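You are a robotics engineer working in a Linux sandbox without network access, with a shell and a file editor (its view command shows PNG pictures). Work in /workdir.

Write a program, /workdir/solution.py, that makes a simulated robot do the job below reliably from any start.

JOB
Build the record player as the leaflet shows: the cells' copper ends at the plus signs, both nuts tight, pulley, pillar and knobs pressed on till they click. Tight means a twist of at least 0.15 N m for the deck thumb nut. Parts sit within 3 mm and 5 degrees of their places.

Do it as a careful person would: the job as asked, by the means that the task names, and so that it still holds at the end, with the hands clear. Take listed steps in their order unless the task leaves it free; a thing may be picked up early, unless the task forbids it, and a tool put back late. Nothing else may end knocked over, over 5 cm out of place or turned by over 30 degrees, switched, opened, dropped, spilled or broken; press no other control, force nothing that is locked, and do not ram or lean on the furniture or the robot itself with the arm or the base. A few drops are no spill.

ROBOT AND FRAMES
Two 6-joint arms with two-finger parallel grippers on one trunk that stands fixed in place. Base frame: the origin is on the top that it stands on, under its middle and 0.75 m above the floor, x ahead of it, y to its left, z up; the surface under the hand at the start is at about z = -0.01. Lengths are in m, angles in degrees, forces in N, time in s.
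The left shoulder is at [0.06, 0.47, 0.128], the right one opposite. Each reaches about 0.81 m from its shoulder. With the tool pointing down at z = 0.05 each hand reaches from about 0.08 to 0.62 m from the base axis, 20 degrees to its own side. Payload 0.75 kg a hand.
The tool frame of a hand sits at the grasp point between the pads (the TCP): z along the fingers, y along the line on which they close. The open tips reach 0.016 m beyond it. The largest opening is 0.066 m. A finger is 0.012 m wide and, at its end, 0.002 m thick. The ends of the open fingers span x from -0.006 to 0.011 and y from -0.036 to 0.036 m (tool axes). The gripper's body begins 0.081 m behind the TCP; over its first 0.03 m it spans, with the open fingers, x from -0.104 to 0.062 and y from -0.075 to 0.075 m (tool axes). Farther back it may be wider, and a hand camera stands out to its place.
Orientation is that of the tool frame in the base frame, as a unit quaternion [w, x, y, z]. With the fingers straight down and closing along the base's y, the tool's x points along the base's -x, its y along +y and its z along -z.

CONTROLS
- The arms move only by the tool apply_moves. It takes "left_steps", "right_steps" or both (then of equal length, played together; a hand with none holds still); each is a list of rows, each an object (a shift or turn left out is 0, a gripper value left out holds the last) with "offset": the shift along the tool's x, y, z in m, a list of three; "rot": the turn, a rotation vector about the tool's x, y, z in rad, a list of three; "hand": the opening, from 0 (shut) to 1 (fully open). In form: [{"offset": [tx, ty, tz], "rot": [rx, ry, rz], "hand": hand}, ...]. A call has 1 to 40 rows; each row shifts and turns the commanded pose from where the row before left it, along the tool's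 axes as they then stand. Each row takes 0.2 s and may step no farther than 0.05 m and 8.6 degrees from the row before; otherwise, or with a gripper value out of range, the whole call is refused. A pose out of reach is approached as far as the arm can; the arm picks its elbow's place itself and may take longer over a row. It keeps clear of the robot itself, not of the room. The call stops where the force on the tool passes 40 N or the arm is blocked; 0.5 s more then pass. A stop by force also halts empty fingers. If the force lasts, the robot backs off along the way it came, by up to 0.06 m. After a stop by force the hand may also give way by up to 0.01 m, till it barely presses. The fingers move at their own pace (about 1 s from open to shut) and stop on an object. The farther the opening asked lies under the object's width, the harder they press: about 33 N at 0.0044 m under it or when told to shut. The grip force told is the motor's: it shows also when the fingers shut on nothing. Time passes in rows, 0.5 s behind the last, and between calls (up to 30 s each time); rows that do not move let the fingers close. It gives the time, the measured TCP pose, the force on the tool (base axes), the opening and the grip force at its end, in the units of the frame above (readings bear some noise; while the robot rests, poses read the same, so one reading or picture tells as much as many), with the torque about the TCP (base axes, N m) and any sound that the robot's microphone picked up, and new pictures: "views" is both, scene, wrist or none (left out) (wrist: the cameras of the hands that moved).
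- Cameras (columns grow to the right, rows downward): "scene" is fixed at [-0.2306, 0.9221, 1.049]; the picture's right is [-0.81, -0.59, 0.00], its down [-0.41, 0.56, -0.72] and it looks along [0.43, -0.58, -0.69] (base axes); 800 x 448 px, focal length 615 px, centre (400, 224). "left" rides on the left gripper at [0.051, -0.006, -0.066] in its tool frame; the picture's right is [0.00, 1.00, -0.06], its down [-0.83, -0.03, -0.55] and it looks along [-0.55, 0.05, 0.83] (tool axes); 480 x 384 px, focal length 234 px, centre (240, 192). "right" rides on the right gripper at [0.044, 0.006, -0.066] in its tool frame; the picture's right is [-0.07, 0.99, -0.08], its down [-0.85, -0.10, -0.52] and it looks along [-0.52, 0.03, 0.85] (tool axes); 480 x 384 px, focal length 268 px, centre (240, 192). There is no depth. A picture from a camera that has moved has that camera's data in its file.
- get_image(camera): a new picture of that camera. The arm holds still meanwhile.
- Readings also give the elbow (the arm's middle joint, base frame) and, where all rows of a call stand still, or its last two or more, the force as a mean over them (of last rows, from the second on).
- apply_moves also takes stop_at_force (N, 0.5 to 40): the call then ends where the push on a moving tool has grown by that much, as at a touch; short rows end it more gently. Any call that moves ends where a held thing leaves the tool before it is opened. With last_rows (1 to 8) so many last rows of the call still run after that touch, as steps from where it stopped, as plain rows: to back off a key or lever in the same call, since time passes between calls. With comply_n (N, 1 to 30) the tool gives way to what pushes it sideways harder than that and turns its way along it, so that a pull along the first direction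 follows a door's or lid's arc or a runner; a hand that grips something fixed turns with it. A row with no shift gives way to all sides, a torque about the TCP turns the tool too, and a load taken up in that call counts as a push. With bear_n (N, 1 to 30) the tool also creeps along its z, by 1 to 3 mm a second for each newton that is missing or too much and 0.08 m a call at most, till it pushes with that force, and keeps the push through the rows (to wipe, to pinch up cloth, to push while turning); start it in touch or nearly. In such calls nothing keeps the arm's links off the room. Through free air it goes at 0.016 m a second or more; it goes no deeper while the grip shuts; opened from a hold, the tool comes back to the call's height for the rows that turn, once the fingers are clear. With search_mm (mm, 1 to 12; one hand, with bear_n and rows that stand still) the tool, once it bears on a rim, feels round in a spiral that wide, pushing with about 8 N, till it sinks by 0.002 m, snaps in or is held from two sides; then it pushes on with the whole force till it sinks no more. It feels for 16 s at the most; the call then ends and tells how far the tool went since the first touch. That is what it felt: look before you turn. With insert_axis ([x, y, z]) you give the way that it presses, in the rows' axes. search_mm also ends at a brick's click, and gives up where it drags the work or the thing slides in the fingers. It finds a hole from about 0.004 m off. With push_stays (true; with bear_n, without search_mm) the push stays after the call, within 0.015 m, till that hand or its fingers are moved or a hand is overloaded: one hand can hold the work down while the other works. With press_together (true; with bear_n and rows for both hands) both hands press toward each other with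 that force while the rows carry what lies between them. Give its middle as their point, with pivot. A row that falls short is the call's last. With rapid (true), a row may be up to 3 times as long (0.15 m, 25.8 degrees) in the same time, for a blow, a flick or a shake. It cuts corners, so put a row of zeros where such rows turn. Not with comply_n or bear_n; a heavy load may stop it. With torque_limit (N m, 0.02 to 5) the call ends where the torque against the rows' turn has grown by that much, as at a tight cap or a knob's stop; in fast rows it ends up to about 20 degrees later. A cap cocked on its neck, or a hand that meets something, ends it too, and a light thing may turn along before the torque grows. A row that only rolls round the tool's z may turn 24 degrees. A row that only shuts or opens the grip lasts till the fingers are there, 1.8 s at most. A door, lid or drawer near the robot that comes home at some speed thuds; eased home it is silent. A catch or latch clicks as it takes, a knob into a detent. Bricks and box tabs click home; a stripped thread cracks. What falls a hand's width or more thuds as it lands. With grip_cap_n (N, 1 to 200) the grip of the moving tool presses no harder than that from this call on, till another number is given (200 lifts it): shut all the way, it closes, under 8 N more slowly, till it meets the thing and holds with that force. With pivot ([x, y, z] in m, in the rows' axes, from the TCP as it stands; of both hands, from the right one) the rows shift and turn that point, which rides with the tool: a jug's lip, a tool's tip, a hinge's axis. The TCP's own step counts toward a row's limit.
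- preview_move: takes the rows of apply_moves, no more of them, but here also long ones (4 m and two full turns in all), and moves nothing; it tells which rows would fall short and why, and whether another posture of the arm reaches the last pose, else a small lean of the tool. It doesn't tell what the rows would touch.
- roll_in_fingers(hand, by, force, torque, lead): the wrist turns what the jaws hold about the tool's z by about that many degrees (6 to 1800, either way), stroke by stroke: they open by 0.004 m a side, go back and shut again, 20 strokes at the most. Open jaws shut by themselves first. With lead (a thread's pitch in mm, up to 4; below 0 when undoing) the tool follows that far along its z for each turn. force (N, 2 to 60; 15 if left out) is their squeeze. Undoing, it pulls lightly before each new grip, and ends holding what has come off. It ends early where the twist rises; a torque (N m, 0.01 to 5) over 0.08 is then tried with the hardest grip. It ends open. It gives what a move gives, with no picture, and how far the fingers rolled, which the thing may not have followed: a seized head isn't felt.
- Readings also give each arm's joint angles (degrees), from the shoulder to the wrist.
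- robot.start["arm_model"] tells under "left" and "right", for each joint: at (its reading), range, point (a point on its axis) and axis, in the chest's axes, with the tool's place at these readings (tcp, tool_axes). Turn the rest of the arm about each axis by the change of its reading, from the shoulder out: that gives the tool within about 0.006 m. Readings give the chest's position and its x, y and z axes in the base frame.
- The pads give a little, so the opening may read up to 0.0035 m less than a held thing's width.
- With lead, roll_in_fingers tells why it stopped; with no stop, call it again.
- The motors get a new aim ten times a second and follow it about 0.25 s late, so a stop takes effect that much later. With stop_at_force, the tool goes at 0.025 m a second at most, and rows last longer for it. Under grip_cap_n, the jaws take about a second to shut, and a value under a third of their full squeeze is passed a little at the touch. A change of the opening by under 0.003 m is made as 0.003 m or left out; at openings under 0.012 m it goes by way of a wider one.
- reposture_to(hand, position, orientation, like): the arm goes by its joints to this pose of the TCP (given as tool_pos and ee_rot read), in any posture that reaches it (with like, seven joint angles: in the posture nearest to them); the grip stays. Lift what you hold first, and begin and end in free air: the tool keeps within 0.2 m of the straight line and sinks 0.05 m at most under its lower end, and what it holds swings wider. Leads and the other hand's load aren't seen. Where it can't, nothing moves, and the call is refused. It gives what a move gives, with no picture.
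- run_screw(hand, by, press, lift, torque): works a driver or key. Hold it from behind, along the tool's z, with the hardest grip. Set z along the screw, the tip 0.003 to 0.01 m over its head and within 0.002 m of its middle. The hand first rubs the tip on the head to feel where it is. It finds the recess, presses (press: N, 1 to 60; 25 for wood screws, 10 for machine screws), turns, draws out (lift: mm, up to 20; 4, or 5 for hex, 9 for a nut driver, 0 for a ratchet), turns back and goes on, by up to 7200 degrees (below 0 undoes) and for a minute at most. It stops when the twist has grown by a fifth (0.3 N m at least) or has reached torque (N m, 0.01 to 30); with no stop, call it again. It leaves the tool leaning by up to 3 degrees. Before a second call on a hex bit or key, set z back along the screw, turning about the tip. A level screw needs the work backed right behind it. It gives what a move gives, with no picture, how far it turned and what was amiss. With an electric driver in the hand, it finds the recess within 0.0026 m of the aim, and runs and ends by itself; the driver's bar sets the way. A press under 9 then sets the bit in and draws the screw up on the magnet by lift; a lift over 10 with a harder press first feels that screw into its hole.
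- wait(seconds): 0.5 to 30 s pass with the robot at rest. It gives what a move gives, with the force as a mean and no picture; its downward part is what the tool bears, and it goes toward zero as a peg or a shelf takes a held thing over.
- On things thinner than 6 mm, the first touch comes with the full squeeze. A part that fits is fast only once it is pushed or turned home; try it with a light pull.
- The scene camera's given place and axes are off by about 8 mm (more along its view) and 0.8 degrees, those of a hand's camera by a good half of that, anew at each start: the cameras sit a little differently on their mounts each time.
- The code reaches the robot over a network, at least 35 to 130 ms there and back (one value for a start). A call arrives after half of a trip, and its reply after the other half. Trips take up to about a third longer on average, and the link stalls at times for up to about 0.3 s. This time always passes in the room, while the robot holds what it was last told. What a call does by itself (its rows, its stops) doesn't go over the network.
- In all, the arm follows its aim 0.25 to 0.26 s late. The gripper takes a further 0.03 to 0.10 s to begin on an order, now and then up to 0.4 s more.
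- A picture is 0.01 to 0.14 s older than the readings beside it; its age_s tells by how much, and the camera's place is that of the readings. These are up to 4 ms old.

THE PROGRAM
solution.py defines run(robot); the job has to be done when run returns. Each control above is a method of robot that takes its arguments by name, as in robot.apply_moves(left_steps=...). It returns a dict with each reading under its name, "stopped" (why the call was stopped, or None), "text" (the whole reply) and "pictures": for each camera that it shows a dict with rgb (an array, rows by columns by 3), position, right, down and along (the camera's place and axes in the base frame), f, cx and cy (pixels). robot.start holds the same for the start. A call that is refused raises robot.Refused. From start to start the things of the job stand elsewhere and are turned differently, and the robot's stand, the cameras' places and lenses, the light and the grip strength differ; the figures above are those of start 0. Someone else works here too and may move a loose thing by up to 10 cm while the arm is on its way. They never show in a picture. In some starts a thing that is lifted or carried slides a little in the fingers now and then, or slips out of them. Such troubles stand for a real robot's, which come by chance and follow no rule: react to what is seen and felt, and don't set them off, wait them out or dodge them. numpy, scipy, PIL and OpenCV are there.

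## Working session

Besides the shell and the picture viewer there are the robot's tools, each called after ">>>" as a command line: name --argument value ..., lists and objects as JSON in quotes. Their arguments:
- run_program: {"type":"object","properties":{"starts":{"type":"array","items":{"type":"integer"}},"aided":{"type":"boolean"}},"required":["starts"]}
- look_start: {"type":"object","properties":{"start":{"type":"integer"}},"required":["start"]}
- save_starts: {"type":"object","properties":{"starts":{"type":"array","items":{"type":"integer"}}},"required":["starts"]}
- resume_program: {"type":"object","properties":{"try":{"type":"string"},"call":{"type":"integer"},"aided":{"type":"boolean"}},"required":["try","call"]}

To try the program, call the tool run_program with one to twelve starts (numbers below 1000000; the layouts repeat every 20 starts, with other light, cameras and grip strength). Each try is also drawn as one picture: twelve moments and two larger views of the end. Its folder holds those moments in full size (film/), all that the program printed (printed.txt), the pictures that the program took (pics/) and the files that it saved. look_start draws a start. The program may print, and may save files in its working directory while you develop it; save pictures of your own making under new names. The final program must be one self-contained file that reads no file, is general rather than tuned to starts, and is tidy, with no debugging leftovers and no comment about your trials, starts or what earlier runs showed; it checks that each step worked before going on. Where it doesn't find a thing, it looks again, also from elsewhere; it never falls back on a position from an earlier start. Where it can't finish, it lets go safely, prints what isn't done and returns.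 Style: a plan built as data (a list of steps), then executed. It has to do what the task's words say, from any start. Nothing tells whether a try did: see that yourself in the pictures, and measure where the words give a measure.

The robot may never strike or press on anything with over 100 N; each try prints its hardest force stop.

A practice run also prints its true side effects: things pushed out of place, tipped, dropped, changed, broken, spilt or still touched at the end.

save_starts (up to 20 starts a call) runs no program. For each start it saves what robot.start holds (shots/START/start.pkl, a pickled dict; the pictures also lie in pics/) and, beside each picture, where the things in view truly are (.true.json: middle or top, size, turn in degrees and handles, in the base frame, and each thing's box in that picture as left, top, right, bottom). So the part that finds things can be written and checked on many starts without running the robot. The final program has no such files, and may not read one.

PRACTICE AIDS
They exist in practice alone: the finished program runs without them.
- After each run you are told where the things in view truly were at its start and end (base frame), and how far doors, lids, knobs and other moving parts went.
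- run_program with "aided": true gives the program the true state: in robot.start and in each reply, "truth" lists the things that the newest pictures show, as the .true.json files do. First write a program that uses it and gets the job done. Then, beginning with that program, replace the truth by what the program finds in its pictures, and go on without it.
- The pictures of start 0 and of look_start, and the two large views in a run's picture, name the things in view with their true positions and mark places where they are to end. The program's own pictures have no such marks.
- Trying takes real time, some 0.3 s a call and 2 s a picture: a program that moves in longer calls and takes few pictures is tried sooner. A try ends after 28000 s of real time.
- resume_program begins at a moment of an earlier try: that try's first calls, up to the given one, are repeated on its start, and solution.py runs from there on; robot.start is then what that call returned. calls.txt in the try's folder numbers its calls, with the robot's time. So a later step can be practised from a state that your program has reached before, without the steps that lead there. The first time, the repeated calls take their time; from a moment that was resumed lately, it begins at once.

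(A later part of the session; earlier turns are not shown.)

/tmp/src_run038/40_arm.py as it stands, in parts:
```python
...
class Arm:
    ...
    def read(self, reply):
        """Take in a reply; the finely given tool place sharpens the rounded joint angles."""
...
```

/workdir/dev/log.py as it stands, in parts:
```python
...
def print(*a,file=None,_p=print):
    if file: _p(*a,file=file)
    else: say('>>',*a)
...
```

```bash
cd /workdir && for f in runs/0[23]*_start*/out.txt; do awk -v f=$f '/^STEP/{st=$2} /heard:.*pop/{print substr(f,6,13), "step", st, "|", prev} !/^      [cn] /{prev=$0}' $f; done | cut -c1-160; cat src/55_find.py src/58_scene.py
```

```text
020_start3/ou step 14 |     sight tone arm 0.31 [-0.4 -0.2 -0.0]
021_start13/o step 14 |   IN pecks 2 at [-11.5 -2.8 -0.2] lean 9
025_start23/o step 14 |     sight tone arm 0.25 [-0.6 0.7 -0.0]
025_start24/o step 14 |   IN pecks 1 at [-9.1 -1.1 0.3] lean 14
025_start26/o step 13 |   IN pecks 1 at [-0.8 0.1 -5.5] lean 9
025_start31/o step 14 |   IN pecks 6 at [-10.7 -0.7 1.0] lean 14
029_start57/o step 14 |     sight tone arm 0.52 [-0.0 0.1 -0.1]
033_start63/o step 14 |   IN pecks 4 at [-16.0 -1.0 -0.3] lean 50
033_start71/o step 14 |   IN pecks 4 at [-15.6 6.7 -10.1] lean 14
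033_start79/o step 14 |     sight tone arm 0.44 [0.3 0.2 -0.0]
036_start97/o step 13 |   IN pecks 1 at [-0.3 -0.2 -5.0] lean 5
038_start106/ step 14 |     sight tone arm 0.47 [0.2 0.1 -0.1]
038_start106/ step 13 |     sight tone arm 0.50 [-0.3 0.5 -0.1]
# ---------------------------------------------------------------------------
# Finding things in pictures
# ---------------------------------------------------------------------------

GRID_STEP = 3 * MM
GRID = np.stack(np.meshgrid(np.arange(-0.06, 0.74, GRID_STEP), np.arange(-0.66, 0.66, GRID_STEP), [0.0],
                            indexing="ij"), -1)[:, :, 0]


def peaks(score, apart, count):
    """The grid places of the highest local maxima."""
    top = (score == ndimage.maximum_filter(score, 2 * int(apart / GRID_STEP) + 1)) & (score > 0)
    return [tuple(cell) for cell in np.argwhere(top)[np.argsort(-score[top])[:count]]]


def level_edges(views, height):
    """Edges on which the views agree at this height, as vectors of twice their direction."""
    total, count = 0.0, 0.5
    for view in views:
        pixels = view.project(GRID + np.multiply.outer(height, EZ))
        shown = cv2.erode(lookup(view.free, pixels), np.ones((3, 3))) * (norm(GRID - view.pose[:3, 3]) < 0.5)
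        plan = sample(cv2.GaussianBlur(view.rgb, (0, 0), 1.2), pixels).astype(np.float32) @ OPPONENT.T
        doubled = ((cv2.Sobel(plan, -1, 0, 1) + 1j * cv2.Sobel(plan, -1, 1, 0)) ** 2).sum(-1)
        total, count = total + shown * doubled / (abs(doubled) + 40 ** 2), count + shown
    return ndimage.gaussian_filter(total / count, 1.0)


def rectangles(views, height, half, scales, count):
    """Likely level rectangles of this size: the pose of their middle, and their scale."""
    spectrum = np.fft.fft2(level_edges(views, height))
    options = list(itertools.product(scales, np.arange(0, np.pi, 6 / max(half))))
    corners = np.array([complex(i * half[0], j * half[1]) for i, j in SQUARE]) * MM / GRID_STEP
    sides = np.roll(corners, -1) - corners
    border = corners + np.linspace(0, 1, 200)[:, None] * sides
    best, choice = np.zeros(spectrum.shape), np.zeros(spectrum.shape, int)
    for index, (scale, yaw) in enumerate(options):
        cells, template = np.rint(border * scale * np.exp(1j * yaw)), np.zeros_like(spectrum)
        np.add.at(template, (cells.real.astype(int), cells.imag.astype(int)),
                  np.broadcast_to(-(sides * np.exp(1j * yaw)) ** 2 / abs(sides), cells.shape))
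        score = np.fft.ifft2(spectrum * np.fft.fft2(template).conj()).real
        best, choice = np.maximum(best, score), np.where(score > best, index, choice)
    return [(pose(GRID[cell] + height * EZ, turn(options[choice[cell]][1] * EZ)), options[choice[cell]][0])
            for cell in peaks(best, 0.03, count)]


def circles(views, height, radius):
    """For each grid place, how well the views show a level circle round it."""
    reach = np.arange(-int(radius / GRID_STEP) - 2, int(radius / GRID_STEP) + 3)
    offset = reach[:, None] + 1j * reach
    band = np.exp(-(abs(offset) - radius / GRID_STEP) ** 2)
    return ndimage.correlate(level_edges(views, height), band * np.exp(2j * np.angle(offset)) / band.sum()).real


def nearest_views(views, points, count):
    """The views that show most of these points, and largest."""
    points = np.reshape(points, (-1, 3))
    worth = [np.mean(view.shows(points) / norm(points - view.pose[:3, 3])) for view in views]
    return [views[i] for i in np.argsort(worth)[::-1][:count] if worth[i] > 0]


class Palette:
    """Tells how surely a pixel shows a paint rather than the usual colours of the workplace."""

    LOW, STEP, SIZE = np.array([-1.1, -1.7, -2.2]), np.array([0.06, 0.06, 0.15]), (46, 46, 24)

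    def __init__(self, views, board_points, table_points):
        def colours(view, points):
            return lookup(view.rgb, view.project(points[view.shows(points)]))

        self.grey = {arm: np.median(np.vstack([colours(view, board_points) for view in views if view.arm is arm]), 0)
                     for arm in {view.arm for view in views}}
        seen = np.concatenate([self.bins(colours(view, table_points), view.arm) for view in views])
        counts = np.bincount(seen, minlength=np.prod(self.SIZE)).reshape(self.SIZE)
        usual = ndimage.gaussian_filter(counts / len(seen), 0.7)
        centres = self.LOW + self.STEP * np.indices(self.SIZE).reshape(3, -1).T
        self.odds = np.array([np.exp(-0.5 * norm((centres - mean) / spread) ** 2) for mean, spread in PAINTS.values()])
        self.odds /= self.odds.sum(1, keepdims=True)
        self.odds = (self.odds / (self.odds + 2 * usual.ravel() + 2e-5)).astype(np.float32)

    def bins(self, rgb, arm):
        tint = np.log(rgb / self.grey[arm] + 0.06) @ np.array([[1, -1, 0], [0, -1, 1], [1 / 3] * 3]).T
        index = np.rint((tint - self.LOW) / self.STEP).astype(int)
        return np.ravel_multi_index(tuple(np.moveaxis(index, -1, 0)), self.SIZE, mode="clip").astype(np.uint16)

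    @lru_cache(40)
    def binned(self, view):
        return self.bins(cv2.GaussianBlur(view.rgb, (0, 0), 0.7), view.arm)

    def sureness(self, view, pixels, paint):
        return self.odds[paint, lookup(self.binned(view), pixels)]


def consensus(views, points, cue):
    """What a cue says of each point over all views that show it; near views count most."""
    total, weight = 0.0, 3.0
    for view in views:
        pixels = view.project(points)
        worth = lookup(view.free, pixels) * np.maximum(1 / norm(points - view.pose[:3, 3]) ** 2 - 4, 0)
        total, weight = total + worth * cue(view, pixels), weight + worth
    return total / weight


def likely_places(kind, scale, views, palette, ground, allowed, count):
    """Grid places at which most views show this kind's colour or rim."""
    def patch(view, pixels):
        sure = palette.sureness(view, pixels, list(PAINTS).index(kind.paint)) * lookup(view.free, pixels)
        return cv2.GaussianBlur(sure, (0, 0), 0.55 * size) - cv2.GaussianBlur(sure, (0, 0), 1.4 * size)

    size = kind.mark[3] * MM / GRID_STEP
    points = GRID + (ground + min(kind.mark[3], 13) * MM)[..., None] * EZ
    score = consensus(views, points, patch)
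    if kind.rim:
        score += 0.4 * circles(views, ground + kind.rim[1] * scale * MM, kind.rim[0] * scale * MM)
    return [points[cell] for cell in peaks(score * allowed - 0.02, 1.2 * kind.mark[3] * MM, count)]


def odd_places(views, ground, allowed, count):
    """Grid places at which most views show edges that run all ways, as round a small thing of any colour."""
    def tangle(view, pixels):
        edges = lookup(view.edge_field() * cv2.erode(view.free, np.ones((9, 9))), pixels)
        return ndimage.gaussian_filter(abs(edges), 5) - abs(ndimage.gaussian_filter(edges, 5))

    points = GRID + (ground + 13 * MM)[..., None] * EZ
    return [points[cell] for cell in peaks(consensus(views, points, tangle) * allowed - 0.05, 0.02, count)]


def likeness(shape, views, palette, where, shifts=np.zeros((1, 3)), others=()):
    """For each shift of the pose, how well the edges and how well the colours agree with the views (0 to 1)."""
    edges, edge_count, colours, colour_count = np.zeros(len(shifts)), 5.0, np.zeros(len(shifts)), 2.0
    middle = apply(where, shape.middle)
    for view in views:
        moves = np.float32(view.project(middle + shifts) - view.project(middle))[:, None]
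        _, points, normals, weight = visible_outline(view, shape, where, others)
        found = lookup(view.edge_field(), np.float32(view.project(apply(where, points))) + moves)
        edges, edge_count = edges + (found * (normals @ (1, -1j)) ** 2).real @ weight, edge_count + weight.sum()
        eye = apply(inverse(where), view.pose[:3, 3])
        facing = dot(unit(eye - shape.skin[:, :3]), shape.skin[:, 3:6])
        index = unhidden(view, shape, where, shape.skin[:, :3], (facing > 0.3) & (shape.skin[:, 6] != STEEL), others)
        pixels = np.float32(view.project(apply(where, shape.skin[index, :3]))) + moves
        colours += palette.sureness(view, pixels, shape.skin[index, 6].astype(int)) @ facing[index]
        colour_count += facing[index].sum()
    return edges / edge_count, colours / colour_count


def stances(kind):
    """The rotations to try for a loose part, and for each whether it lies flat."""
    for axis, tilt in [(1, tilt) for tilt in kind.tilts] + [(0, nod) for nod in kind.nods]:
        count = 1 + int(17 * abs(np.sin(tilt * DEG))) if kind.is_round else 7 + int(norm(kind.mark[:2]))
        for rotation in about(2, np.arange(count) * 2 * np.pi / count) @ about(axis, tilt * DEG):
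            yield rotation, tilt % 90 == 0


def resting(shape, rotation, place):
    """The pose at which a shape so turned has its origin over the place and its lowest point level with it."""
    return pose(place - (shape.edges[:, :3] @ rotation[2]).min() * EZ, rotation)


def recognise(kind, shape, views, palette, place, floors, others=(), expected=()):
    """The best score and pose of a part whose mark is near this place; a part seen before has expected poses."""
    span = int(np.clip(kind.mark[3] / 3, 4, 12))
    steps = np.arange(-span, span + 1) * 1.8 * MM
    guesses = {True: [], False: []}
    for rotation, flat in stances(kind):
        lifts = np.unique(floors) if flat else np.arange(min(floors), max(floors) + 2 * MM, 3 * MM)
        shifts = np.array(list(itertools.product(steps, steps, lifts - lifts[0])))
        where = resting(shape, rotation, np.r_[(place - rotation @ kind.mark[:3] * shape.unit)[:2], lifts[0]])
        edges, colours = likeness(shape, views[:4], palette, where, shifts, others)
        score = edges + 0.4 * colours
        guesses[flat].append((score.max(), shifted(where, shifts[score.argmax()])))
    found = []
    for options, count, shift, spin, worth in ((guesses[True], 3, (3, 3, 1), (0.3, 0.3, 6), 1.0),
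                                               (guesses[True] + guesses[False], 3, 3, 8, 0.85)):
        for where in [*expected, *(guess[1] for guess in sorted(options, key=lambda guess: -guess[0])[:count])]:
            trust = trusting(where, np.multiply(shift, MM), np.radians(spin))
            fit = fit_shape(shape, views, where, trust, (4, 3, 2.5, 2, 1.5), others, 0.6 * MM)
            found.append((worth * rating(kind, shape, views, palette, fit, others, bool(expected)), fit.pose))
    return max(found, key=lambda option: option[0])


def spill(kind, shape, view, palette, where):
    """How much of the part's colour shows just outside its outline."""
    hull = cv2.convexHull(view.project(apply(where, shape.edges[:, :3])).astype(np.float32))[:, 0]
    out = about(2, np.arange(24) * np.pi / 12)[:, :2, 0]
    margin = 1 + 1.2 * MM * view.focal / norm(where[:3, 3] - view.pose[:3, 3])
    return palette.sureness(view, hull[(hull @ out.T).argmax(0)] + margin * out, list(PAINTS).index(kind.paint)).mean()


def rating(kind, shape, views, palette, fit, others, seen_before):
    colours = likeness(shape, views, palette, fit.pose, others=others)[1][0]
    beyond = np.mean([spill(kind, shape, view, palette, fit.pose) for view in views])
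    least = 0.4 if kind is MOTOR else 0.45 * colours     # the motor's narrow band turns black in the shade
    colours = max(colours - (0.4 if kind.paint == "dark" else 1) * beyond, least * seen_before)
    if kind is SPEAKER:     # its dark face may be turned away, and much else is as dark
        colours = np.clip(colours, 0.3, 0.55)
    shown = np.any([view.shows(apply(fit.pose, shape.edges[:, :3])) for view in views], 0).mean()
    return fit.support * shown * np.sqrt(colours)


def upside_down(shape, where):
    return where @ turned(np.eye(4), about(0, np.pi), shape.middle * EZ)


def bore_at_foot(shape, views, where):
    """The pose of a knob, turned over if its bore shows as a dark spot on the other end."""
    def brightness(view, centre, radius):
        points = centre + radius * about(2, SPINS[::3])[:, :, 0]
        return sample(view.rgb, view.project(apply(where, points))[None]).mean(-1) + 3

    evidence = 0.0
    for view, (centre, sign) in itertools.product(views, ((0 * EZ, 1), (2 * shape.middle * EZ, -1))):
        facing = sign * unit(apply(where, centre) - view.pose[:3, 3]) @ where[:3, 2]
        darker = np.median(brightness(view, centre, 6 * MM)) / np.percentile(brightness(view, centre, 1.3 * MM), 30)
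        evidence += sign * max(facing - 0.2, 0) * np.clip(4 * np.log(darker) - 1, -1, 2)
    return where if evidence >= 0 else upside_down(shape, where)


STEEL = list(PAINTS).index("steel")


@dataclass(eq=False)
class Thing:
    kind: Kind
    shape: Shape
    pose: np.ndarray

    @property
    def middle(self):
        return apply(self.pose, self.shape.middle)

    @property
    def corners(self):
        """Those of a box round the thing, with a small margin."""
        half = np.ptp(self.shape.edges[:, :3], axis=0) / 2 + 4 * MM
        return apply(self.pose, self.shape.middle + half * list(itertools.product((1, -1), repeat=3)))

    def distance(self, points):
        return self.shape.distance(apply(inverse(self.pose), points))

    def hides(self, points, eye):
        return self.shape.hides(apply(inverse(self.pose), points), apply(inverse(self.pose), eye))

    def overlaps(self, other):
        sunk = np.mean(other.distance(apply(self.pose, self.shape.skin[:, :3])) < -1.5 * MM)
        return {self.kind, other.kind} != {PILLAR, STAND} and (sunk > 0.08 or other.distance(self.middle[None])[0] < 0)
# ---------------------------------------------------------------------------
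# The scene: what is known of the workplace
# ---------------------------------------------------------------------------

CROSS = np.c_[SQUARE, np.zeros(4)]
LEAST_SCORE = 0.27
STAYING_BONUS = 0.07    # a weaker match will do where a loose part was seen before
OUTLINES = {CASE: (137, 97, RIM), DECK: (140, 100, 0), BOARD: (*BOARD_HALF, 0)}     # half sizes and height


def find_plate(kind, views, heights, scales):
    """The case, deck or board by its outline, and its scale; where its height is in doubt it may also lie tilted."""
    *half, top = OUTLINES[kind]
    tilt, widest = (0.15, (30, 20, 14, 10, 6)) if len(heights) > 1 else (0.01, (10, 6))
    outlines = [outline for height in heights for outline in rectangles(views, height, half, scales, 2)]
    found = []
    for (outline, scale), yaw in itertools.product(outlines, (0, np.pi)):
        where = outline @ pose(-top * scale * MM * EZ, turn(yaw * EZ))
        near = nearest_views(views, apply(where, kind.build(Shape(scale)).skin[:, :3]), 12)
        for reaches in (widest, (5, 3), (3, 2)):
            fit = fit_shape(kind.build(Shape(scale)), near, where, trusting(where, 0.01, (tilt, tilt, 0.05)), reaches,
                            slack=0.5 * MM)
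            where, scale = fit.pose, scale * (1 + np.clip(fit.stretch, -0.03, 0.03) * (len(scales) > 1))
        found.append((fit.support, where, scale))
    support, where, scale = max(found, key=lambda option: option[0])
    if support < 0.33:
        raise Trouble(f"the {kind.name} was not found")
    return Thing(kind, kind.build(Shape(scale)), where), scale


def find_leaflet(points, case):
    """The leaflet's easel as a box behind the plane that holds most of the points above the case's height."""
    points = points[(points[:, 2] > case.pose[2, 3] + 0.07) & (norm(points - case.middle) < 0.5)]
    if len(points) < 50:
        raise Trouble("the leaflet was not found")
    a, b, c = points[np.random.default_rng(0).integers(len(points), size=(3, 400))]
    normals = unit(np.cross(b - a, c - a))
    on_plane = (abs(points @ normals.T - dot(normals, a)) < 4 * MM) & (norm(normals) > 0.5)
    points = points[on_plane[:, on_plane.sum(0).argmax()]]
    normal = np.linalg.svd(points - points.mean(0), full_matrices=False)[2][2]
    normal *= np.sign(normal @ (case.middle - points[0]))
    across = unit(np.cross(EZ, normal))
    where = pose(points.mean(0), np.transpose([across, np.cross(normal, across), normal]))
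    low, high = np.percentile(apply(inverse(where), points)[:, 0] / MM, (1, 99)) + (-40, 40)
    return Thing(None, Shape().solid(((low + high) / 2, 50, -100), ((high - low) / 2, 300, 100)), where)


def robot_body(arms):
    shape = Shape().solid((0, 0, 50), (52, 52, 60), is_round=True).solid((-15, 0, 400), (40, 40, 400), is_round=True)
    for x, y, _ in (arm.chain.shoulder / MM for arm in arms):
        shape.solid((x - 45, y, -10), (155, 109, 10)).solid((x - 125, y, 0), (60, 55, 60))
        shape.solid((x, y, 0), (105, 105, 11), is_round=True).solid((x, y, 120), (68, 68, 120), is_round=True)
    return Thing(None, shape, np.eye(4))


class Scene:
    """Built from a survey of the workplace, which also calibrates the arms."""

    def __init__(self, arms, views):
        calibration = Calibration(arms, views)
        calibration.on_features()
        self.case, scale = find_plate(CASE, views, (0.05,), (0.92, 0.96, 1.0, 1.04))
        foot = self.case.pose[2, 3]
        self.deck = find_plate(DECK, views, (foot + 12 * MM,), (scale,))[0]
        self.board = find_plate(BOARD, views, (foot,), (scale,))[0]
        plates = self.case, self.deck, self.board
        for reach in (5, 3, 2, 2):
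            scale *= 1 + calibration.on_things(plates, reach)
            for plate in plates:
                plate.shape = plate.kind.build(Shape(scale))
        self.unit = scale * MM
        self.shapes = {kind: kind.build(Shape(scale, max(2.0, kind.mark[3] / 20))) for kind in KINDS}
        self.table = self.board.pose[2, 3] - BOARD_THICKNESS * self.unit
        self.fixtures = [self.board, find_leaflet(calibration.points(), self.case), robot_body(arms)]
        self.parts, self.built = [self.case, self.deck], [self.case]
        points = (GRID + self.ground(GRID)[..., None] * EZ)[::3, ::3].reshape(-1, 3)
        self.palette = Palette(views, points[abs(points[:, 2] - self.board.pose[2, 3]) < MM], points)
        self.outlooks = {view.arm: view.seen_from(view.tool) for view in views}
        self.clutter = abs(level_edges(views, self.ground(GRID)))

    @property
    def plate(self):
        """What shows best where the player stands."""
        return self.deck if self.deck in self.built else self.case

    def move(self, thing, where):
        """Give a thing a new pose; all that is built goes with its plate."""
        change = where @ np.linalg.inv(thing.pose)
        for part in self.built if thing is self.plate else [thing]:
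            part.pose = change @ part.pose

    def ground(self, points):
        """The height of what lies under these points."""
        height = np.full(np.shape(points)[:-1], self.table)
        floors = (self.board, BOARD_HALF, 0), (self.case, (132, 92), FLOOR), (self.deck, (140, 100), 0)
        for thing, half, top in floors:
            inside = (abs(apply(inverse(thing.pose), points)[..., :2]) < np.multiply(half, self.unit)).all(-1)
            height = np.where(inside, np.maximum(height, thing.pose[2, 3] + top * self.unit), height)
        return height

    def note_clutter(self, views, cells):
        """Renew the map of edges on the ground, in those of the grid's cells that most of the views show."""
        ground = self.ground(GRID)
        shown = sum(view.shows(GRID + ground[..., None] * EZ) for view in views) >= 3
        self.clutter = np.where(cells & shown, abs(level_edges(views, ground)), self.clutter)

    def floors(self, place, others):
        """The heights at which a part may rest at this place: on the ground, or on one of the large things."""
        floors = self.ground(place + CROSS * 8 * MM)
        below = place - np.outer(np.arange(0, 50, 2), MM * EZ)
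        raised = any(other.kind in (CASE, DECK, PLATTER) and other.distance(below).min() < 0 for other in others)
        return np.r_[floors, floors.max() + raised * np.array([5, 10, 15]) * self.unit]

    def all_but(self, part):
        return [other for other in self.parts if other is not part]

    def around(self, point, *apart_from):
        """The things that may hide something at this point."""
        things = self.parts + [self.board] * bool(self.ground(point) == self.table)
        return [thing for thing in things if thing not in apart_from and thing.distance(point[None])[0] < 0.05]

    def candidate(self, kind, views, place):
        """The score of the best match for a part of this kind at about this place, and the part."""
        others, best = self.around(place), (0.0, None)
        clear = [view for view in views if not any(other.hides([place], view.pose[:3, 3])[0] for other in others)]
        near = nearest_views(clear, place + CROSS * kind.mark[3] * MM, 5)
        for _ in range(2 * bool(near)):
            score, where = recognise(kind, self.shapes[kind], near, self.palette, place, self.floors(place, others),
                                     others)
            best = max(best, (score, Thing(kind, self.shapes[kind], where)), key=lambda option: option[0])
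            before, place = place, apply(where, np.multiply(kind.mark[:3], self.unit))
            if score < 0.3 * LEAST_SCORE or norm((place - before)[:2]) < 0.4 * kind.mark[3] * MM:
                break
        return best

    def adopt(self, missing, views, places):
        """Add the best candidates at each kind's places to the parts, and strike them off the missing kinds."""
        options = []
        for kind in dict.fromkeys(missing):
            views[0].arm.keep_link()
            options += [self.candidate(kind, views, place) for place in places(kind)]
        for score, thing in sorted(options, key=lambda option: -option[0]):
            if score > LEAST_SCORE and thing.kind in missing and not any(map(thing.overlaps, self.parts)):
                missing.remove(thing.kind)
                self.parts.append(thing)

    def discover(self, wanted, views, near=(0, 0, 0), within=np.inf):
        """Look for parts of the wanted kinds, by their colour and then wherever something lies; returns those found."""
        def vacant(margin, apart_from):
            gaps = [thing.distance(GRID + (ground[..., None] + 10 * MM) * EZ)
                    for thing in self.fixtures + self.parts if thing.kind is not apart_from]
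            return (np.min(gaps, 0) > margin) & (norm((GRID - near)[..., :2]) < within)

        def by_colour(kind):
            count = 3 + 2 * sum(other.paint == kind.paint for other in wanted)
            return likely_places(kind, self.unit / MM, views, self.palette, ground, vacant(0, PLATTER), count)

        ground, missing, known = self.ground(GRID), list(wanted), len(self.parts)
        self.adopt(missing, views, by_colour)
        self.adopt(missing, views, lambda kind: odd_places(views, ground, vacant(14 * MM, BOARD), 7 + len(missing)))
        return self.parts[known:]

    def measure(self, part, views, expected=()):
        """Refine the pose of a part from close views; tells whether it is still there."""
        others = self.around(part.middle, part)
        if part.kind in OUTLINES:
            spin = np.radians([0.02, 0.02, 2] if part in self.built else 1.5)
            starts = [part.pose, *expected] + [shifted(part.pose, shift) for shift in 10 * MM * CROSS]
            fit = max((fit_shape(part.shape, views, where, trusting(where, 3 * MM, spin), (12, 8, 5, 3, 2), others,
                                 0.5 * MM) for where in starts), key=lambda fit: fit.support)
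            score, where = 0.65 * fit.support, fit.pose
        else:
            mark = apply(part.pose, np.multiply(part.kind.mark[:3], self.unit))
            score, where = recognise(part.kind, part.shape, views, self.palette, mark, self.floors(mark, others),
                                     others, [part.pose, *expected])
            if part.kind is KNOB:
                where = bore_at_foot(part.shape, views, where)
            if not expected and norm(apply(where, part.shape.middle) - part.middle) < 3 * MM:
                score += STAYING_BONUS
        if score > LEAST_SCORE:
            self.move(part, where)
        return score > LEAST_SCORE

    def sight(self, thing, views):
        """Correct the pose of something built, as one hand sees it from close by; tells whether it shows."""
        arm, (height, tilt) = views[0].arm, (1.5, 0.02) if thing is self.plate else (0.2, 0.2)
        others = [other for other in self.around(arm.tool[:3, 3] - 0.03 * EZ) + self.built
                  if other not in (thing, arm.held)]
        if arm.held:
            others.append(Thing(None, arm.held.shape, views[0].tool @ arm.grip))
        trust = trusting(thing.pose, np.multiply((1.5, 1.5, height), MM), np.radians([tilt, tilt, 0.3]))
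        fit = fit_shape(thing.shape, views, thing.pose, trust, (7, 5, 3, 2), set(others), 0.3 * MM * (len(views) > 1))
        if fit.support > 0.25:
            self.move(thing, fit.pose)
        return fit.support > 0.25

    def sight_boss(self, motor, view):
        """The motor has play in the deck's hole: it stands where its boss is brightest against the gap round it."""
        centred = self.deck.pose @ pose(np.multiply((*MOTOR_AXIS, FLOOR - DECK_TOP), self.unit))
        rim, gap = ((radius * about(2, SPINS)[:, :, 0] + BOSS_TOP * EZ) * self.unit for radius in (4.4, 5.5))
        held = Thing(None, view.arm.held.shape, view.tool @ view.arm.grip)
        shown = unhidden(view, motor.shape, centred, rim, True, [held])
        if len(shown) > 0.6 * len(rim):
            shifts = np.array([(x, y, 0) for x, y in itertools.product(range(-20, 21), repeat=2)]) * 0.1 * MM
            light = np.log(view.rgb.mean(-1, dtype=np.float32) + 8)
            rim, gap = (sample(light, view.project(apply(centred, circle[shown] + shifts[:, None]))).sum(1)
                        for circle in (rim, gap))
            motor.pose = centred @ pose(shifts[np.argmax(rim - gap)])

    def find_again(self, part, views, near=(0, 0, 0), within=np.inf):
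        """Give a part that has moved its new pose; tells whether the views show it."""
        known = self.parts
        self.parts = [other for other in known if other is not part]
        try:
            if part.kind in OUTLINES:
                tops = (RIM,) if part is self.case else (DECK_TOP,) if part in self.built else (12, 32, 55)
                heights = self.case.pose[2, 3] + np.multiply(tops, self.unit)
                found = find_plate(part.kind, views, heights, (self.unit / MM,))[:1]
            else:
                found = self.discover([part.kind], views, near, within)
        except Trouble:
            found = []
        self.parts = known
        if found:
            self.move(part, found[0].pose)
        return bool(found)

    def clearance(self, tools, spheres, things):
        """The least gap between spheres that ride with each tool pose and the fixtures or these things."""
        centres = spheres[:, :3] @ np.swapaxes(tools[:, :3, :3], 1, 2) + tools[:, None, :3, 3]
        gap = centres[..., 2] - self.table
        for thing in self.fixtures + things:
            gap = np.minimum(gap, thing.distance(centres))
        return gap - spheres[:, 3]
```

```bash
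cd /workdir && python3 - <<'E'
import re,numpy as np,glob
def tries(f):
    L=open(f).read().split('STEP 14')[1].splitlines()
    P=[];out=[]
    for l in L:
        m=re.match(r'\s+c \[(\S+) (\S+) (\S+)\]',l)
        if m: P.append(np.array(list(map(float,m.groups()))))
        elif 'pop' in l: P.append('POP')
        elif 'IN pecks' in l:
            s='';prev=None
            for p in P:
                if isinstance(p,str): s+=' POP'; continue
                if prev is not None and prev[0]>0>=p[0]:
                    q=prev+(p-prev)*prev[0]/(prev[0]-p[0]); s+=' (%.1f %.1f)'%(q[1],q[2])
                prev=p
            print('  ',s,l.strip()[:14]);P=[]
        elif 'sight' in l: P=[]
for r in ['038_start106','033_start79','029_start57','025_start23','036_start91','038_start104']:
    print(r); tries(f'runs/{r}/out.txt')
E
```

```text
038_start106
    (0.2 -0.9) POP (-0.3 -0.4) (-0.2 -0.6) (1.1 0.3) (-0.3 0.5) (-0.5 0.6) (-1.0 0.7) (0.2 0.9) NOT IN pecks 8
    (0.4 -0.7) (-0.5 0.2) (-0.6 -0.9) (-0.8 0.4) (0.4 0.5) (-0.7 -0.6) (1.4 1.2) (-0.8 1.8) NOT IN pecks 8
    (0.7 -0.2) (-1.0 -0.0) (-0.1 1.2) (0.3 -1.7) (1.5 1.2) (-1.0 -1.9) (0.4 -0.8) (2.7 0.1) NOT IN pecks 8
    (0.3 -0.9) POP (0.8 -0.1) (0.3 0.4) (-0.4 0.7) (-1.2 -0.4) (-0.4 0.4) (-1.6 0.5) (0.3 -0.7) NOT IN pecks 8
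    (0.6 -0.7) (0.6 0.8) (0.4 -0.0) (-1.5 -0.8) (1.5 -1.1) (0.4 1.0) (-0.1 -1.3) (1.6 -0.4) NOT IN pecks 8
    (-0.0 -0.3) (-0.6 1.4) (1.6 1.1) (-2.1 -0.8) (2.0 -1.5) (-1.0 -1.8) (1.3 0.2) (0.1 -2.2) NOT IN pecks 8
    (0.5 0.8) IN pecks 1 at 
033_start79
    (2.7 -0.5) POP IN pecks 1 at 
029_start57
    (-2.9 -1.6) (-1.7 -1.4) POP (-0.5 1.0) (-1.2 0.7) (-0.8 0.2) (-0.1 0.8) (0.2 0.8) (-0.3 -1.1) (-1.1 -0.5) NOT IN pecks 8
    (-2.2 -1.3) (-2.1 -1.1) (-1.0 -0.3) (-0.5 -0.4) (-0.8 -0.8) (-1.6 -1.3) (-1.1 -0.2) (-0.2 0.0) NOT IN pecks 8
    (-1.9 -2.8) (-0.7 -1.5) (0.6 -0.7) (-0.0 -0.0) (0.0 0.2) (0.8 0.5) (0.4 1.0) (1.4 0.6) NOT IN pecks 8
    (-2.6 -1.3) (-1.0 -0.8) (1.0 -0.7) (-0.6 0.1) (-0.0 0.8) IN pecks 5 at 
025_start23
    (0.6 0.7) POP (-1.8 1.7) (-0.4 0.1) IN pecks 2 at 
036_start91
    (-0.2 -1.7) (-1.2 -0.1) (-0.4 0.4) (0.3 0.3) IN pecks 4 at 
038_start104
    (-1.3 -0.7) (0.0 0.1) (0.5 -0.4) IN pecks 3 at 
```

```bash
cd /workdir && python3 - <<'E'
import re,numpy as np,glob,cv2
rows=[]
for f in sorted(glob.glob('runs/03[4-8]_start*/out.txt')):
    t=open(f).read()
    if 'STEP 14' not in t: continue
    L=t.split('STEP 14')[1].splitlines()
    P=[];popped=False
    for l in L:
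        m=re.match(r'\s+c \[(\S+) (\S+) (\S+)\]',l)
        if m: P.append(np.array(list(map(float,m.groups()))))
        elif 'heard: pop' in l: P.append('POP')
        elif 'heard: snap' in l: popped=False
        elif 'IN pecks' in l:
            prev=None;T=[];sg=np.sign(P[0][0])
            for p in P:
                if isinstance(p,str): popped=True; continue
                p=p*(sg,1,1)
                if prev is not None and prev[0]>0>=p[0] and not popped:
                    q=prev+(p-prev)*prev[0]/(prev[0]-p[0]); T.append(q)
                prev=p
            for i,q in enumerate(T): rows.append((q[1],q[2],i,i==len(T)-1 and 'NOT' not in l))
            P=[]
        elif 'sight' in l: P=[]
R=np.array(rows,float)
for lo,hi in [(-3,-1.2),(-1.2,-.8),(-.8,-.5),(-.5,-.2),(-.2,.1),(.1,.4),(.4,.8),(.8,3)]:
    m=(R[:,1]>=lo)&(R[:,1]<hi); print(lo,hi,m.sum(),R[m,3].sum(), 'first', (m&(R[:,2]==0)).sum(), R[m&(R[:,2]==0),3].sum())
print('first-try z mean/std',R[R[:,2]==0,1].mean(),R[R[:,2]==0,1].std())
print(np.round(R[R[:,3]==0],1))
E
```

```text
-3 -1.2 7 3.0 first 7 3.0
-1.2 -0.8 5 2.0 first 4 1.0
-0.8 -0.5 10 7.0 first 8 5.0
-0.5 -0.2 11 11.0 first 7 7.0
-0.2 0.1 7 4.0 first 5 3.0
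0.1 0.4 13 11.0 first 8 8.0
0.4 0.8 6 4.0 first 6 4.0
0.8 3 3 3.0 first 2 2.0
first-try z mean/std -0.3242977865650427 0.7612321271617088
[[-0.7 -1.4  0.   0. ]
 [-0.9 -1.1  0.   0. ]
 [-0.2 -1.7  0.   0. ]
 [-1.2 -0.1  1.   0. ]
 [-0.4  0.4  2.   0. ]
 [-0.7 -0.6  0.   0. ]
 [-1.5  0.   0.   0. ]
 [-1.   0.7  0.   0. ]
 [-0.7 -1.6  0.   0. ]
 [-1.4 -1.3  0.   0. ]
 [-1.2 -0.1  0.   0. ]
 [-0.3  0.4  0.   0. ]
 [-1.1 -0.7  0.   0. ]
 [-1.3 -0.7  0.   0. ]
 [ 0.   0.1  1.   0. ]
 [ 0.2 -0.9  0.   0. ]
 [ 0.3 -0.9  0.   0. ]]
```

```bash
cd /workdir && bash dev/build.sh && python3 - <<'E'
import ast,collections,re
src=open('solution.py').read(); T=ast.parse(src)
print('lines',src.count('\n'),'max len',max(map(len,src.splitlines())))
loads=collections.Counter()
for n in ast.walk(T):
    if isinstance(n,ast.Name) and isinstance(n.ctx,ast.Load): loads[n.id]+=1
    if isinstance(n,ast.Attribute) and isinstance(n.ctx,ast.Load): loads[n.attr]+=1
for n in ast.walk(T):
    if isinstance(n,(ast.FunctionDef,ast.ClassDef)) and not loads[n.name] and not n.name.startswith('__'): print('unused def',n.name)
    if isinstance(n,ast.alias) and not loads[n.asname or n.name]: print('unused import',n.name)
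    if isinstance(n,ast.Attribute) and isinstance(n.ctx,ast.Store) and not loads[n.attr]: print('unused attr',n.attr)
for n in T.body:
    if isinstance(n,ast.Assign):
        for m in ast.walk(n):
            if isinstance(m,ast.Name) and isinstance(m.ctx,ast.Store) and not loads[m.id]: print('unused const',m.id)
for f in ast.walk(T):
    if isinstance(f,ast.FunctionDef):
        L={m.id for m in ast.walk(f) if isinstance(m,ast.Name) and isinstance(m.ctx,ast.Load)}
        S={m.id for m in ast.walk(f) if isinstance(m,ast.Name) and isinstance(m.ctx,ast.Store)}|{a.arg for a in f.args.args}
        u=S-L-{'_','self'}
        if u: print('unused local',f.name,u)
print([l for l in src.splitlines() if re.search(r'open\(|pickle|truth"|imwrite|print\(|start \d|trial|debug',l)])
E
cat src/30_vision.py src/50_calibrate.py
```

```text
lines 2400 max len 120
['                print(f"Surveying: {trouble}; looking again")', '                print(f"{step.what}: {trouble}; looking again")', '        print(f"The {part.kind.name} was heard to pop loose, but not to click again.")', '            print("Done:", left.pop(0).what)', '        print(f"Gave up: {trouble}. Not done:", "; ".join(step.what for step in left))']
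# ---------------------------------------------------------------------------
# Pictures, and fitting shapes to their edges
# ---------------------------------------------------------------------------

OPPONENT = np.array([[1 / 3, 1 / 3, 1 / 3], [0.8, -0.8, 0], [0.35, 0.35, -0.7]], np.float32)


class View:
    """One picture with its camera's pose; `free` marks the pixels that the robot itself does not cover."""

    def __init__(self, rgb, focal, centre, camera_pose):
        self.rgb = np.ascontiguousarray(rgb, np.uint8)
        self.focal, self.centre, self.pose = focal, np.array(centre) - 0.5, camera_pose
        self.free = np.ones(self.rgb.shape[:2], np.uint8)

    def seen_from(self, frame):
        """The same picture with its camera's pose given in another frame."""
        other = copy.copy(self)
        other.pose = inverse(frame) @ self.pose
        return other

    @lru_cache(12)
    def slopes(self):
        """Colour gradients along columns and rows, and the contrast that counts as a clear edge at each pixel."""
        colour = cv2.GaussianBlur(cv2.transform(self.rgb.astype(np.float32), OPPONENT), (0, 0), 0.7)
        clear = 1.2 + 0.02 * cv2.GaussianBlur(colour[..., 0], (0, 0), 2.0)
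        return cv2.Scharr(colour, -1, 1, 0) / 32, cv2.Scharr(colour, -1, 0, 1) / 32, clear

    @lru_cache(6)
    def edge_field(self):
        """The edges, widened a little, as vectors of twice their normal's direction."""
        by_column, by_row, clear = self.slopes()
        doubled = ((by_column + 1j * by_row) ** 2).sum(-1)
        return ndimage.gaussian_filter(doubled / (abs(doubled) + 1.5 * clear ** 2), 0.7)

    def project(self, points):
        local = (points - self.pose[:3, 3]) @ self.pose[:3, :3]
        return local[..., :2] / np.maximum(local[..., 2:], 1e-4) * self.focal + self.centre

    def rays(self, pixels):
        flat = (np.asarray(pixels) - self.centre) / self.focal
        return unit(np.concatenate([flat, np.ones_like(flat[..., :1])], -1)) @ self.pose[:3, :3].T

    def shows(self, points):
        return lookup(self.free, self.project(points)) > 0


def lookup(image, pixels):
    """The image's values at the nearest pixels; zero outside it."""
    column, row = np.moveaxis(np.rint(np.clip(pixels, -1, 9999)).astype(np.int32), -1, 0)
    height, width, *channels = image.shape
    values = image.reshape(-1, *channels).take(row * width + column, axis=0, mode="clip")
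    values[(column < 0) | (column >= width) | (row < 0) | (row >= height)] = 0
    return values


def sample(image, pixels):
    return cv2.remap(image, pixels.astype(np.float32), None, cv2.INTER_CUBIC, borderMode=cv2.BORDER_REPLICATE)


def unhidden(view, shape, where, points, wanted, others):
    """The numbers of those wanted points of a placed shape that nothing hides from the view."""
    eye = apply(inverse(where), view.pose[:3, 3])
    index = np.flatnonzero(wanted & view.shows(apply(where, points)))
    index = index[~shape.hides(points[index], eye)]
    for other in others:
        index = index[~other.hides(apply(where, points[index]), view.pose[:3, 3])]
    return index


def visible_outline(view, shape, where, others=(), reach=2.0):
    """The edge points of a placed shape that the view can show: index, point, image normal and weight."""
    eye = apply(inverse(where), view.pose[:3, 3])
    points, insets, tangents, weight = shape.outline(eye, (reach + 1.5) / view.focal)
    index = unhidden(view, shape, where, points, weight > 0, others)
    points = (points + insets)[index]
    step = view.project(apply(where, points + 1e-5 * tangents[index])) - view.project(apply(where, points))
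    return index, points, unit(np.c_[step[:, 1], -step[:, 0]]), weight[index]


def find_edges(view, pixels, normals, reach):
    """Along each normal, the offset of the likeliest edge and how clear it is (0 to 1)."""
    offsets = np.arange(-int(2 * reach) - 1, int(2 * reach) + 2) / 2
    line = pixels[:, None] + offsets[:, None] * normals[:, None]
    side = np.c_[-normals[:, 1], normals[:, 0]][:, None]
    by_column, by_row, clear = view.slopes()
    by_column, by_row = (sum(sample(g, line + k * side) for k in (-1.2, 0, 1.2)) / 3 for g in (by_column, by_row))
    nx, ny = normals[:, None, :1], normals[:, None, 1:]
    across, along = norm(by_column * nx + by_row * ny), norm(by_row * nx - by_column * ny)
    strength = np.maximum(across - along, 0) / sample(clear, line)
    before, here, after = across[:, :-2], across[:, 1:-1], across[:, 2:]
    strength = (strength * lookup(view.free, line))[:, 1:-1] * (here >= before) * (here > after)
    found = offsets[1:-1] + 0.25 * (before - after) / np.minimum(before - 2 * here + after, -1e-6)
    appeal = strength / (strength + 2.5) * np.exp(-(offsets[1:-1] / reach) ** 2)
    best = np.arange(len(pixels)), appeal.argmax(1)
    return np.clip(found[best], -reach - 1, reach + 1), strength[best] ** 2 / (strength[best] ** 2 + 0.5)


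@dataclass
class Fit:
    pose: np.ndarray
    support: float = 0.0        # share of the expected outline that the pictures confirm
    stretch: float = 0.0        # by what share the shape looks larger than it is modelled


def fit_shape(shape, views, start, trust, reaches=(5, 3, 2, 1.5), others=(), slack=0.0, expected=None):
    """Refine a shape's pose on image edges.

    `trust` is the information matrix of the expected pose, for twists in the shape's frame;
    `slack` is how far each camera may stand off its given place.
    """
    where = start
    expected = start if expected is None else expected
    for reach in reaches:
        terms = []
        for view in views:
            _, points, normals, weight = visible_outline(view, shape, where, others, reach)
            if len(points) < 4:
                continue
            offset, clear = find_edges(view, view.project(apply(where, points)), normals, reach)
            into = inverse(view.pose) @ where
            local = apply(into, points)
            pull = np.c_[normals, -dot(normals, local[:, :2]) / local[:, 2]] * view.focal / local[:, 2:]
            pull = pull @ into[:3, :3]
            play = normals * slack * view.focal / local[:, 2:]
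            terms.append((np.c_[pull, np.cross(points, pull)], play, offset, clear, weight, dot(pull, points)))
        if not terms:
            return Fit(where)
        offset, clear, weight, growth = (np.concatenate([term[i] for term in terms]) for i in (2, 3, 4, 5))
        jacobian = np.c_[np.vstack([term[0] for term in terms]), block_diag(*(term[1] for term in terms))]
        prior = block_diag(trust, np.eye(2 * len(terms)))
        drift = np.r_[to_twist(inverse(where) @ expected), np.zeros(2 * len(terms))]
        miss = offset
        for width in np.array([0.7, 0.45, 0.3, 0.3]) * reach:
            share = weight * clear / (1 + (miss / width) ** 2) ** 2 / (0.4 * reach) ** 2
            normal = jacobian.T @ (jacobian * share[:, None])
            step = np.linalg.solve(normal + prior, jacobian.T @ (share * offset) + prior @ drift)
            miss = offset - jacobian @ step
        where = where @ from_twist(step)
    support = np.sum(weight * clear * np.exp(-(miss / 0.9) ** 2)) / np.sum(weight)
    growth -= jacobian @ np.linalg.solve(normal + prior, jacobian.T @ (share * growth))
    return Fit(where, support, share * growth @ miss / (share * growth @ growth + 1))


def trusting(where, shift, spin):
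    """Information matrix for a pose known to within these shifts and spins, given along the outer frame's axes."""
    into = where[:3, :3]
    return block_diag(*(into.T @ np.diag(np.ones(3) / np.square(spread)) @ into for spread in (shift, spin)))
# ---------------------------------------------------------------------------
# Calibration: where the cameras sit, and how far the joints' readings are off
# ---------------------------------------------------------------------------

def finger_edges(opening):
    """The edges of both fingers that their camera sees, in the tool frame."""
    shape = Shape(spacing=1.5)
    for side in (1, -1):
        for start, end, weight in FINGER_LINES:
            ends = (np.array([start, end]) + opening / 2 / MM * EY) * (1, side, 1)
            shape.line(*ends, -side * EY, -side * EY, crease=weight)
    return shape


def calibrate_mount(arm, views):
    """Place the camera against the fingers, which alone stay sharp in the mean of its pictures."""
    mean = View(np.mean([view.rgb for view in views], 0).round(), views[0].focal, views[0].centre + 0.5, arm.mount)
    fingers, trust = finger_edges(views[0].opening), trusting(np.eye(4), 3.5 * MM, 0.45 * DEG)
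    shifts = np.multiply(list(itertools.product(range(-3, 4), repeat=3)), (3.5 * MM, 3.5 * MM, 7 * MM))
    best = max((fit_shape(fingers, [mean], pose(arm.mount[:3, :3] @ shift), trust, (12, 8, 5, 3, 2, 1.5),
                          expected=np.eye(4)) for shift in shifts), key=lambda fit: fit.support)
    if best.support < 0.4:
        raise Trouble(f"the {arm.name} camera does not show the fingers")
    arm.mount = inverse(best.pose) @ arm.mount


def match_features(views):
    """Pairs of picture points that look alike: the two views' numbers and the rays in their cameras' axes."""
    sift, found, pairs, rays = cv2.SIFT_create(900, contrastThreshold=0.015), [], [], []
    for view in views:
        grey = cv2.cvtColor(view.rgb, cv2.COLOR_RGB2GRAY)
        points, looks = sift.detectAndCompute(grey, cv2.erode(view.free, np.ones((9, 9))))
        pixels = np.reshape([point.pt for point in points], (-1, 2)) - 0.25
        looks = np.sqrt(looks / looks.sum(1, keepdims=True)) if points else None
        found.append((view.rays(pixels) @ view.pose[:3, :3], looks))
    for (i, (rays_i, looks_i)), (j, (rays_j, looks_j)) in itertools.combinations(enumerate(found), 2):
        if min(len(rays_i), len(rays_j)) < 8:
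            continue
        unlike = 1 - looks_i @ looks_j.T
        own, other = np.arange(len(unlike)), unlike.argmin(1)
        keep, nearest = unlike.argmin(0)[other] == own, unlike[own, other]
        unlike[own, other] = 1
        keep &= nearest < 0.6 * unlike.min(1)
        if keep.sum() >= 8:
            chosen = np.flatnonzero(keep)[np.argsort(nearest[keep])[:80]]
            pairs += [(i, j)] * len(chosen)
            rays += list(np.stack([rays_i[chosen], rays_j[other[chosen]]], 1))
    return np.array(pairs), np.array(rays)


def crossings(cameras, pairs, rays):
    """For pairs of rays: the angle by which they miss each other, and where they come nearest."""
    first, second = np.einsum("nkij,nkj->kni", cameras[pairs, :3, :3], rays)
    base = cameras[pairs[:, 1], :3, 3] - cameras[pairs[:, 0], :3, 3]
    normal, beside_first, beside_second = np.cross(first, second), np.cross(base, first), np.cross(base, second)
    miss = dot(base, normal) / np.hypot(norm(beside_first), norm(beside_second))
    depth = dot(beside_second, normal) / np.maximum(dot(normal, normal), 1e-12)
    depth = np.where((depth > 0) & (norm(normal) > 0.2), depth, np.nan)
    return miss, cameras[pairs[:, 0], :3, 3] + depth[:, None] * first


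def edge_sightings(views, things, reach):
    """The things' edges as found in the views: view, thing, point on it, normal of the plane of sight, weight."""
    rows = []
    for number, view in enumerate(views):
        for index, thing in enumerate(things):
            others = [other for other in things if other is not thing]
            _, points, normals, weight = visible_outline(view, thing.shape, thing.pose, others, reach)
            if len(points) < 4:
                continue
            pixels = view.project(apply(thing.pose, points))
            offset, clear = find_edges(view, pixels, normals, reach)
            pixels += offset[:, None] * normals
            planes = unit(np.cross(view.rays(pixels), view.rays(pixels + normals[:, ::-1] * (1, -1))))
            rows.append((np.full(len(points), number), np.full(len(points), index), points,
                         planes @ view.pose[:3, :3], weight * clear * 60 / (30 + weight.sum())))
    return [np.concatenate(column) for column in zip(*rows)]


class Calibration:
    """Finds the errors of each arm's joint zeros, stand and wrist at which all pictures agree."""

    def __init__(self, arms, views):
        self.arms = arms
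        self.views = [view for arm in arms for view in views if view.arm is arm]
        self.readings = [np.array([view.joints for view in views if view.arm is arm]) for arm in arms]
        self.prior = np.diag(np.tile(ERROR_SPREAD, 2) ** -2)
        for arm in arms:
            calibrate_mount(arm, [view for view in views if view.arm is arm])
        self.adopt(np.zeros(36))
        self.pairs, self.rays = match_features(self.views)

    def adopt(self, errors):
        self.errors = errors
        self.cameras(errors)
        for view in self.views:
            view.place()

    def cameras(self, errors):
        """Give the arms these errors; returns where that puts the camera of each view."""
        for arm, (zero, stand, wrist) in zip(self.arms, errors[:36].reshape(2, 3, 6)):
            arm.zero_error, arm.stand_error, arm.wrist_error = zero, from_twist(stand), from_twist(wrist)
        return np.concatenate([arm.tool_at(readings) @ arm.mount for arm, readings in zip(self.arms, self.readings)])

    @staticmethod
    def solve(misses, weights, values, prior, widths):
        """Robust least squares; misses beyond each of the widths in turn count less and less."""
        for width in widths:
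            miss = misses(values)
            slopes = np.transpose([(misses(values + 1e-6 * step) - miss) / 1e-6 for step in np.eye(len(values))])
            share = 0.2 * weights / (width ** 2 * (1 + (miss / width) ** 2) ** 1.5)
            values = values - np.linalg.solve(slopes.T @ (slopes * share[:, None]) + prior,
                                              slopes.T @ (share * miss) + prior @ values)
        return values

    def on_features(self):
        self.adopt(self.solve(lambda errors: crossings(self.cameras(errors), self.pairs, self.rays)[0], 1.0,
                              self.errors, self.prior, np.r_[np.geomspace(4, 0.15, 14), 0.15, 0.15] * DEG))

    def on_things(self, things, reach):
        """Refine on the edges of level things, whose poses follow; returns by what share they look too small."""
        number, index, points, planes, weights = edge_sightings(self.views, things, reach)
        level = [pose(thing.pose[:3, 3], turn(heading(thing.pose[:3, 0]) * EZ)) for thing in things]

        def placed(values):
            return np.array([where @ from_twist(twist) for where, twist in zip(level, values[36:-1].reshape(-1, 6))])

        def misses(values):
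            cameras, frames = self.cameras(values), placed(values)[index]
            sight = np.einsum("nij,nj->ni", frames[:, :3, :3], points * (1 + values[-1])) + frames[:, :3, 3]
            off_plane = np.einsum("ni,nij,nj->n", unit(sight - cameras[number, :3, 3]), cameras[number, :3, :3], planes)
            return np.r_[crossings(cameras, self.pairs, self.rays)[0], off_plane]

        values = np.r_[self.errors, np.ravel([to_twist(inverse(a) @ b.pose) for a, b in zip(level, things)]), 0]
        upright = trusting(np.eye(4), 0.1, (0.03 * DEG, 0.03 * DEG, 1))
        values = self.solve(misses, np.r_[np.full(len(self.pairs), 0.5), weights], values,
                            block_diag(self.prior, *[upright] * len(things), 100), np.array([0.1, 0.06]) * reach * DEG)
        self.adopt(values[:36])
        for thing, where in zip(things, placed(values)):
            thing.pose = where
        return values[-1]

    def points(self):
        """Where matching rays meet."""
        miss, points = crossings(self.cameras(self.errors), self.pairs, self.rays)
        return points[(abs(miss) < 0.4 * DEG) & np.isfinite(points[:, 0])]


ERROR_SPREAD = np.r_[np.radians([1.0, 1, 1, 2, 2, 4]), np.repeat([1.5 * MM, 0.2 * DEG, 1.2 * MM, 0.6 * DEG], 3)]
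FINGER_LINES = (((-1.48, 0, 15.85), (8.78, 0, 15.85), 1), ((-1.48, 0, 15.85), (-9.6, 0, -35), 1),
                ((8.78, 0.7, 15.85), (17.7, 11.7, -20), 1), ((12.35, 0, 1.5), (17.7, 0, -20), 0.3),
                ((4.72, 0, -5.28), (0.24, 0, -30), 0.5), ((4.72, 0, -5.28), (13.2, 0, -35), 1))
```

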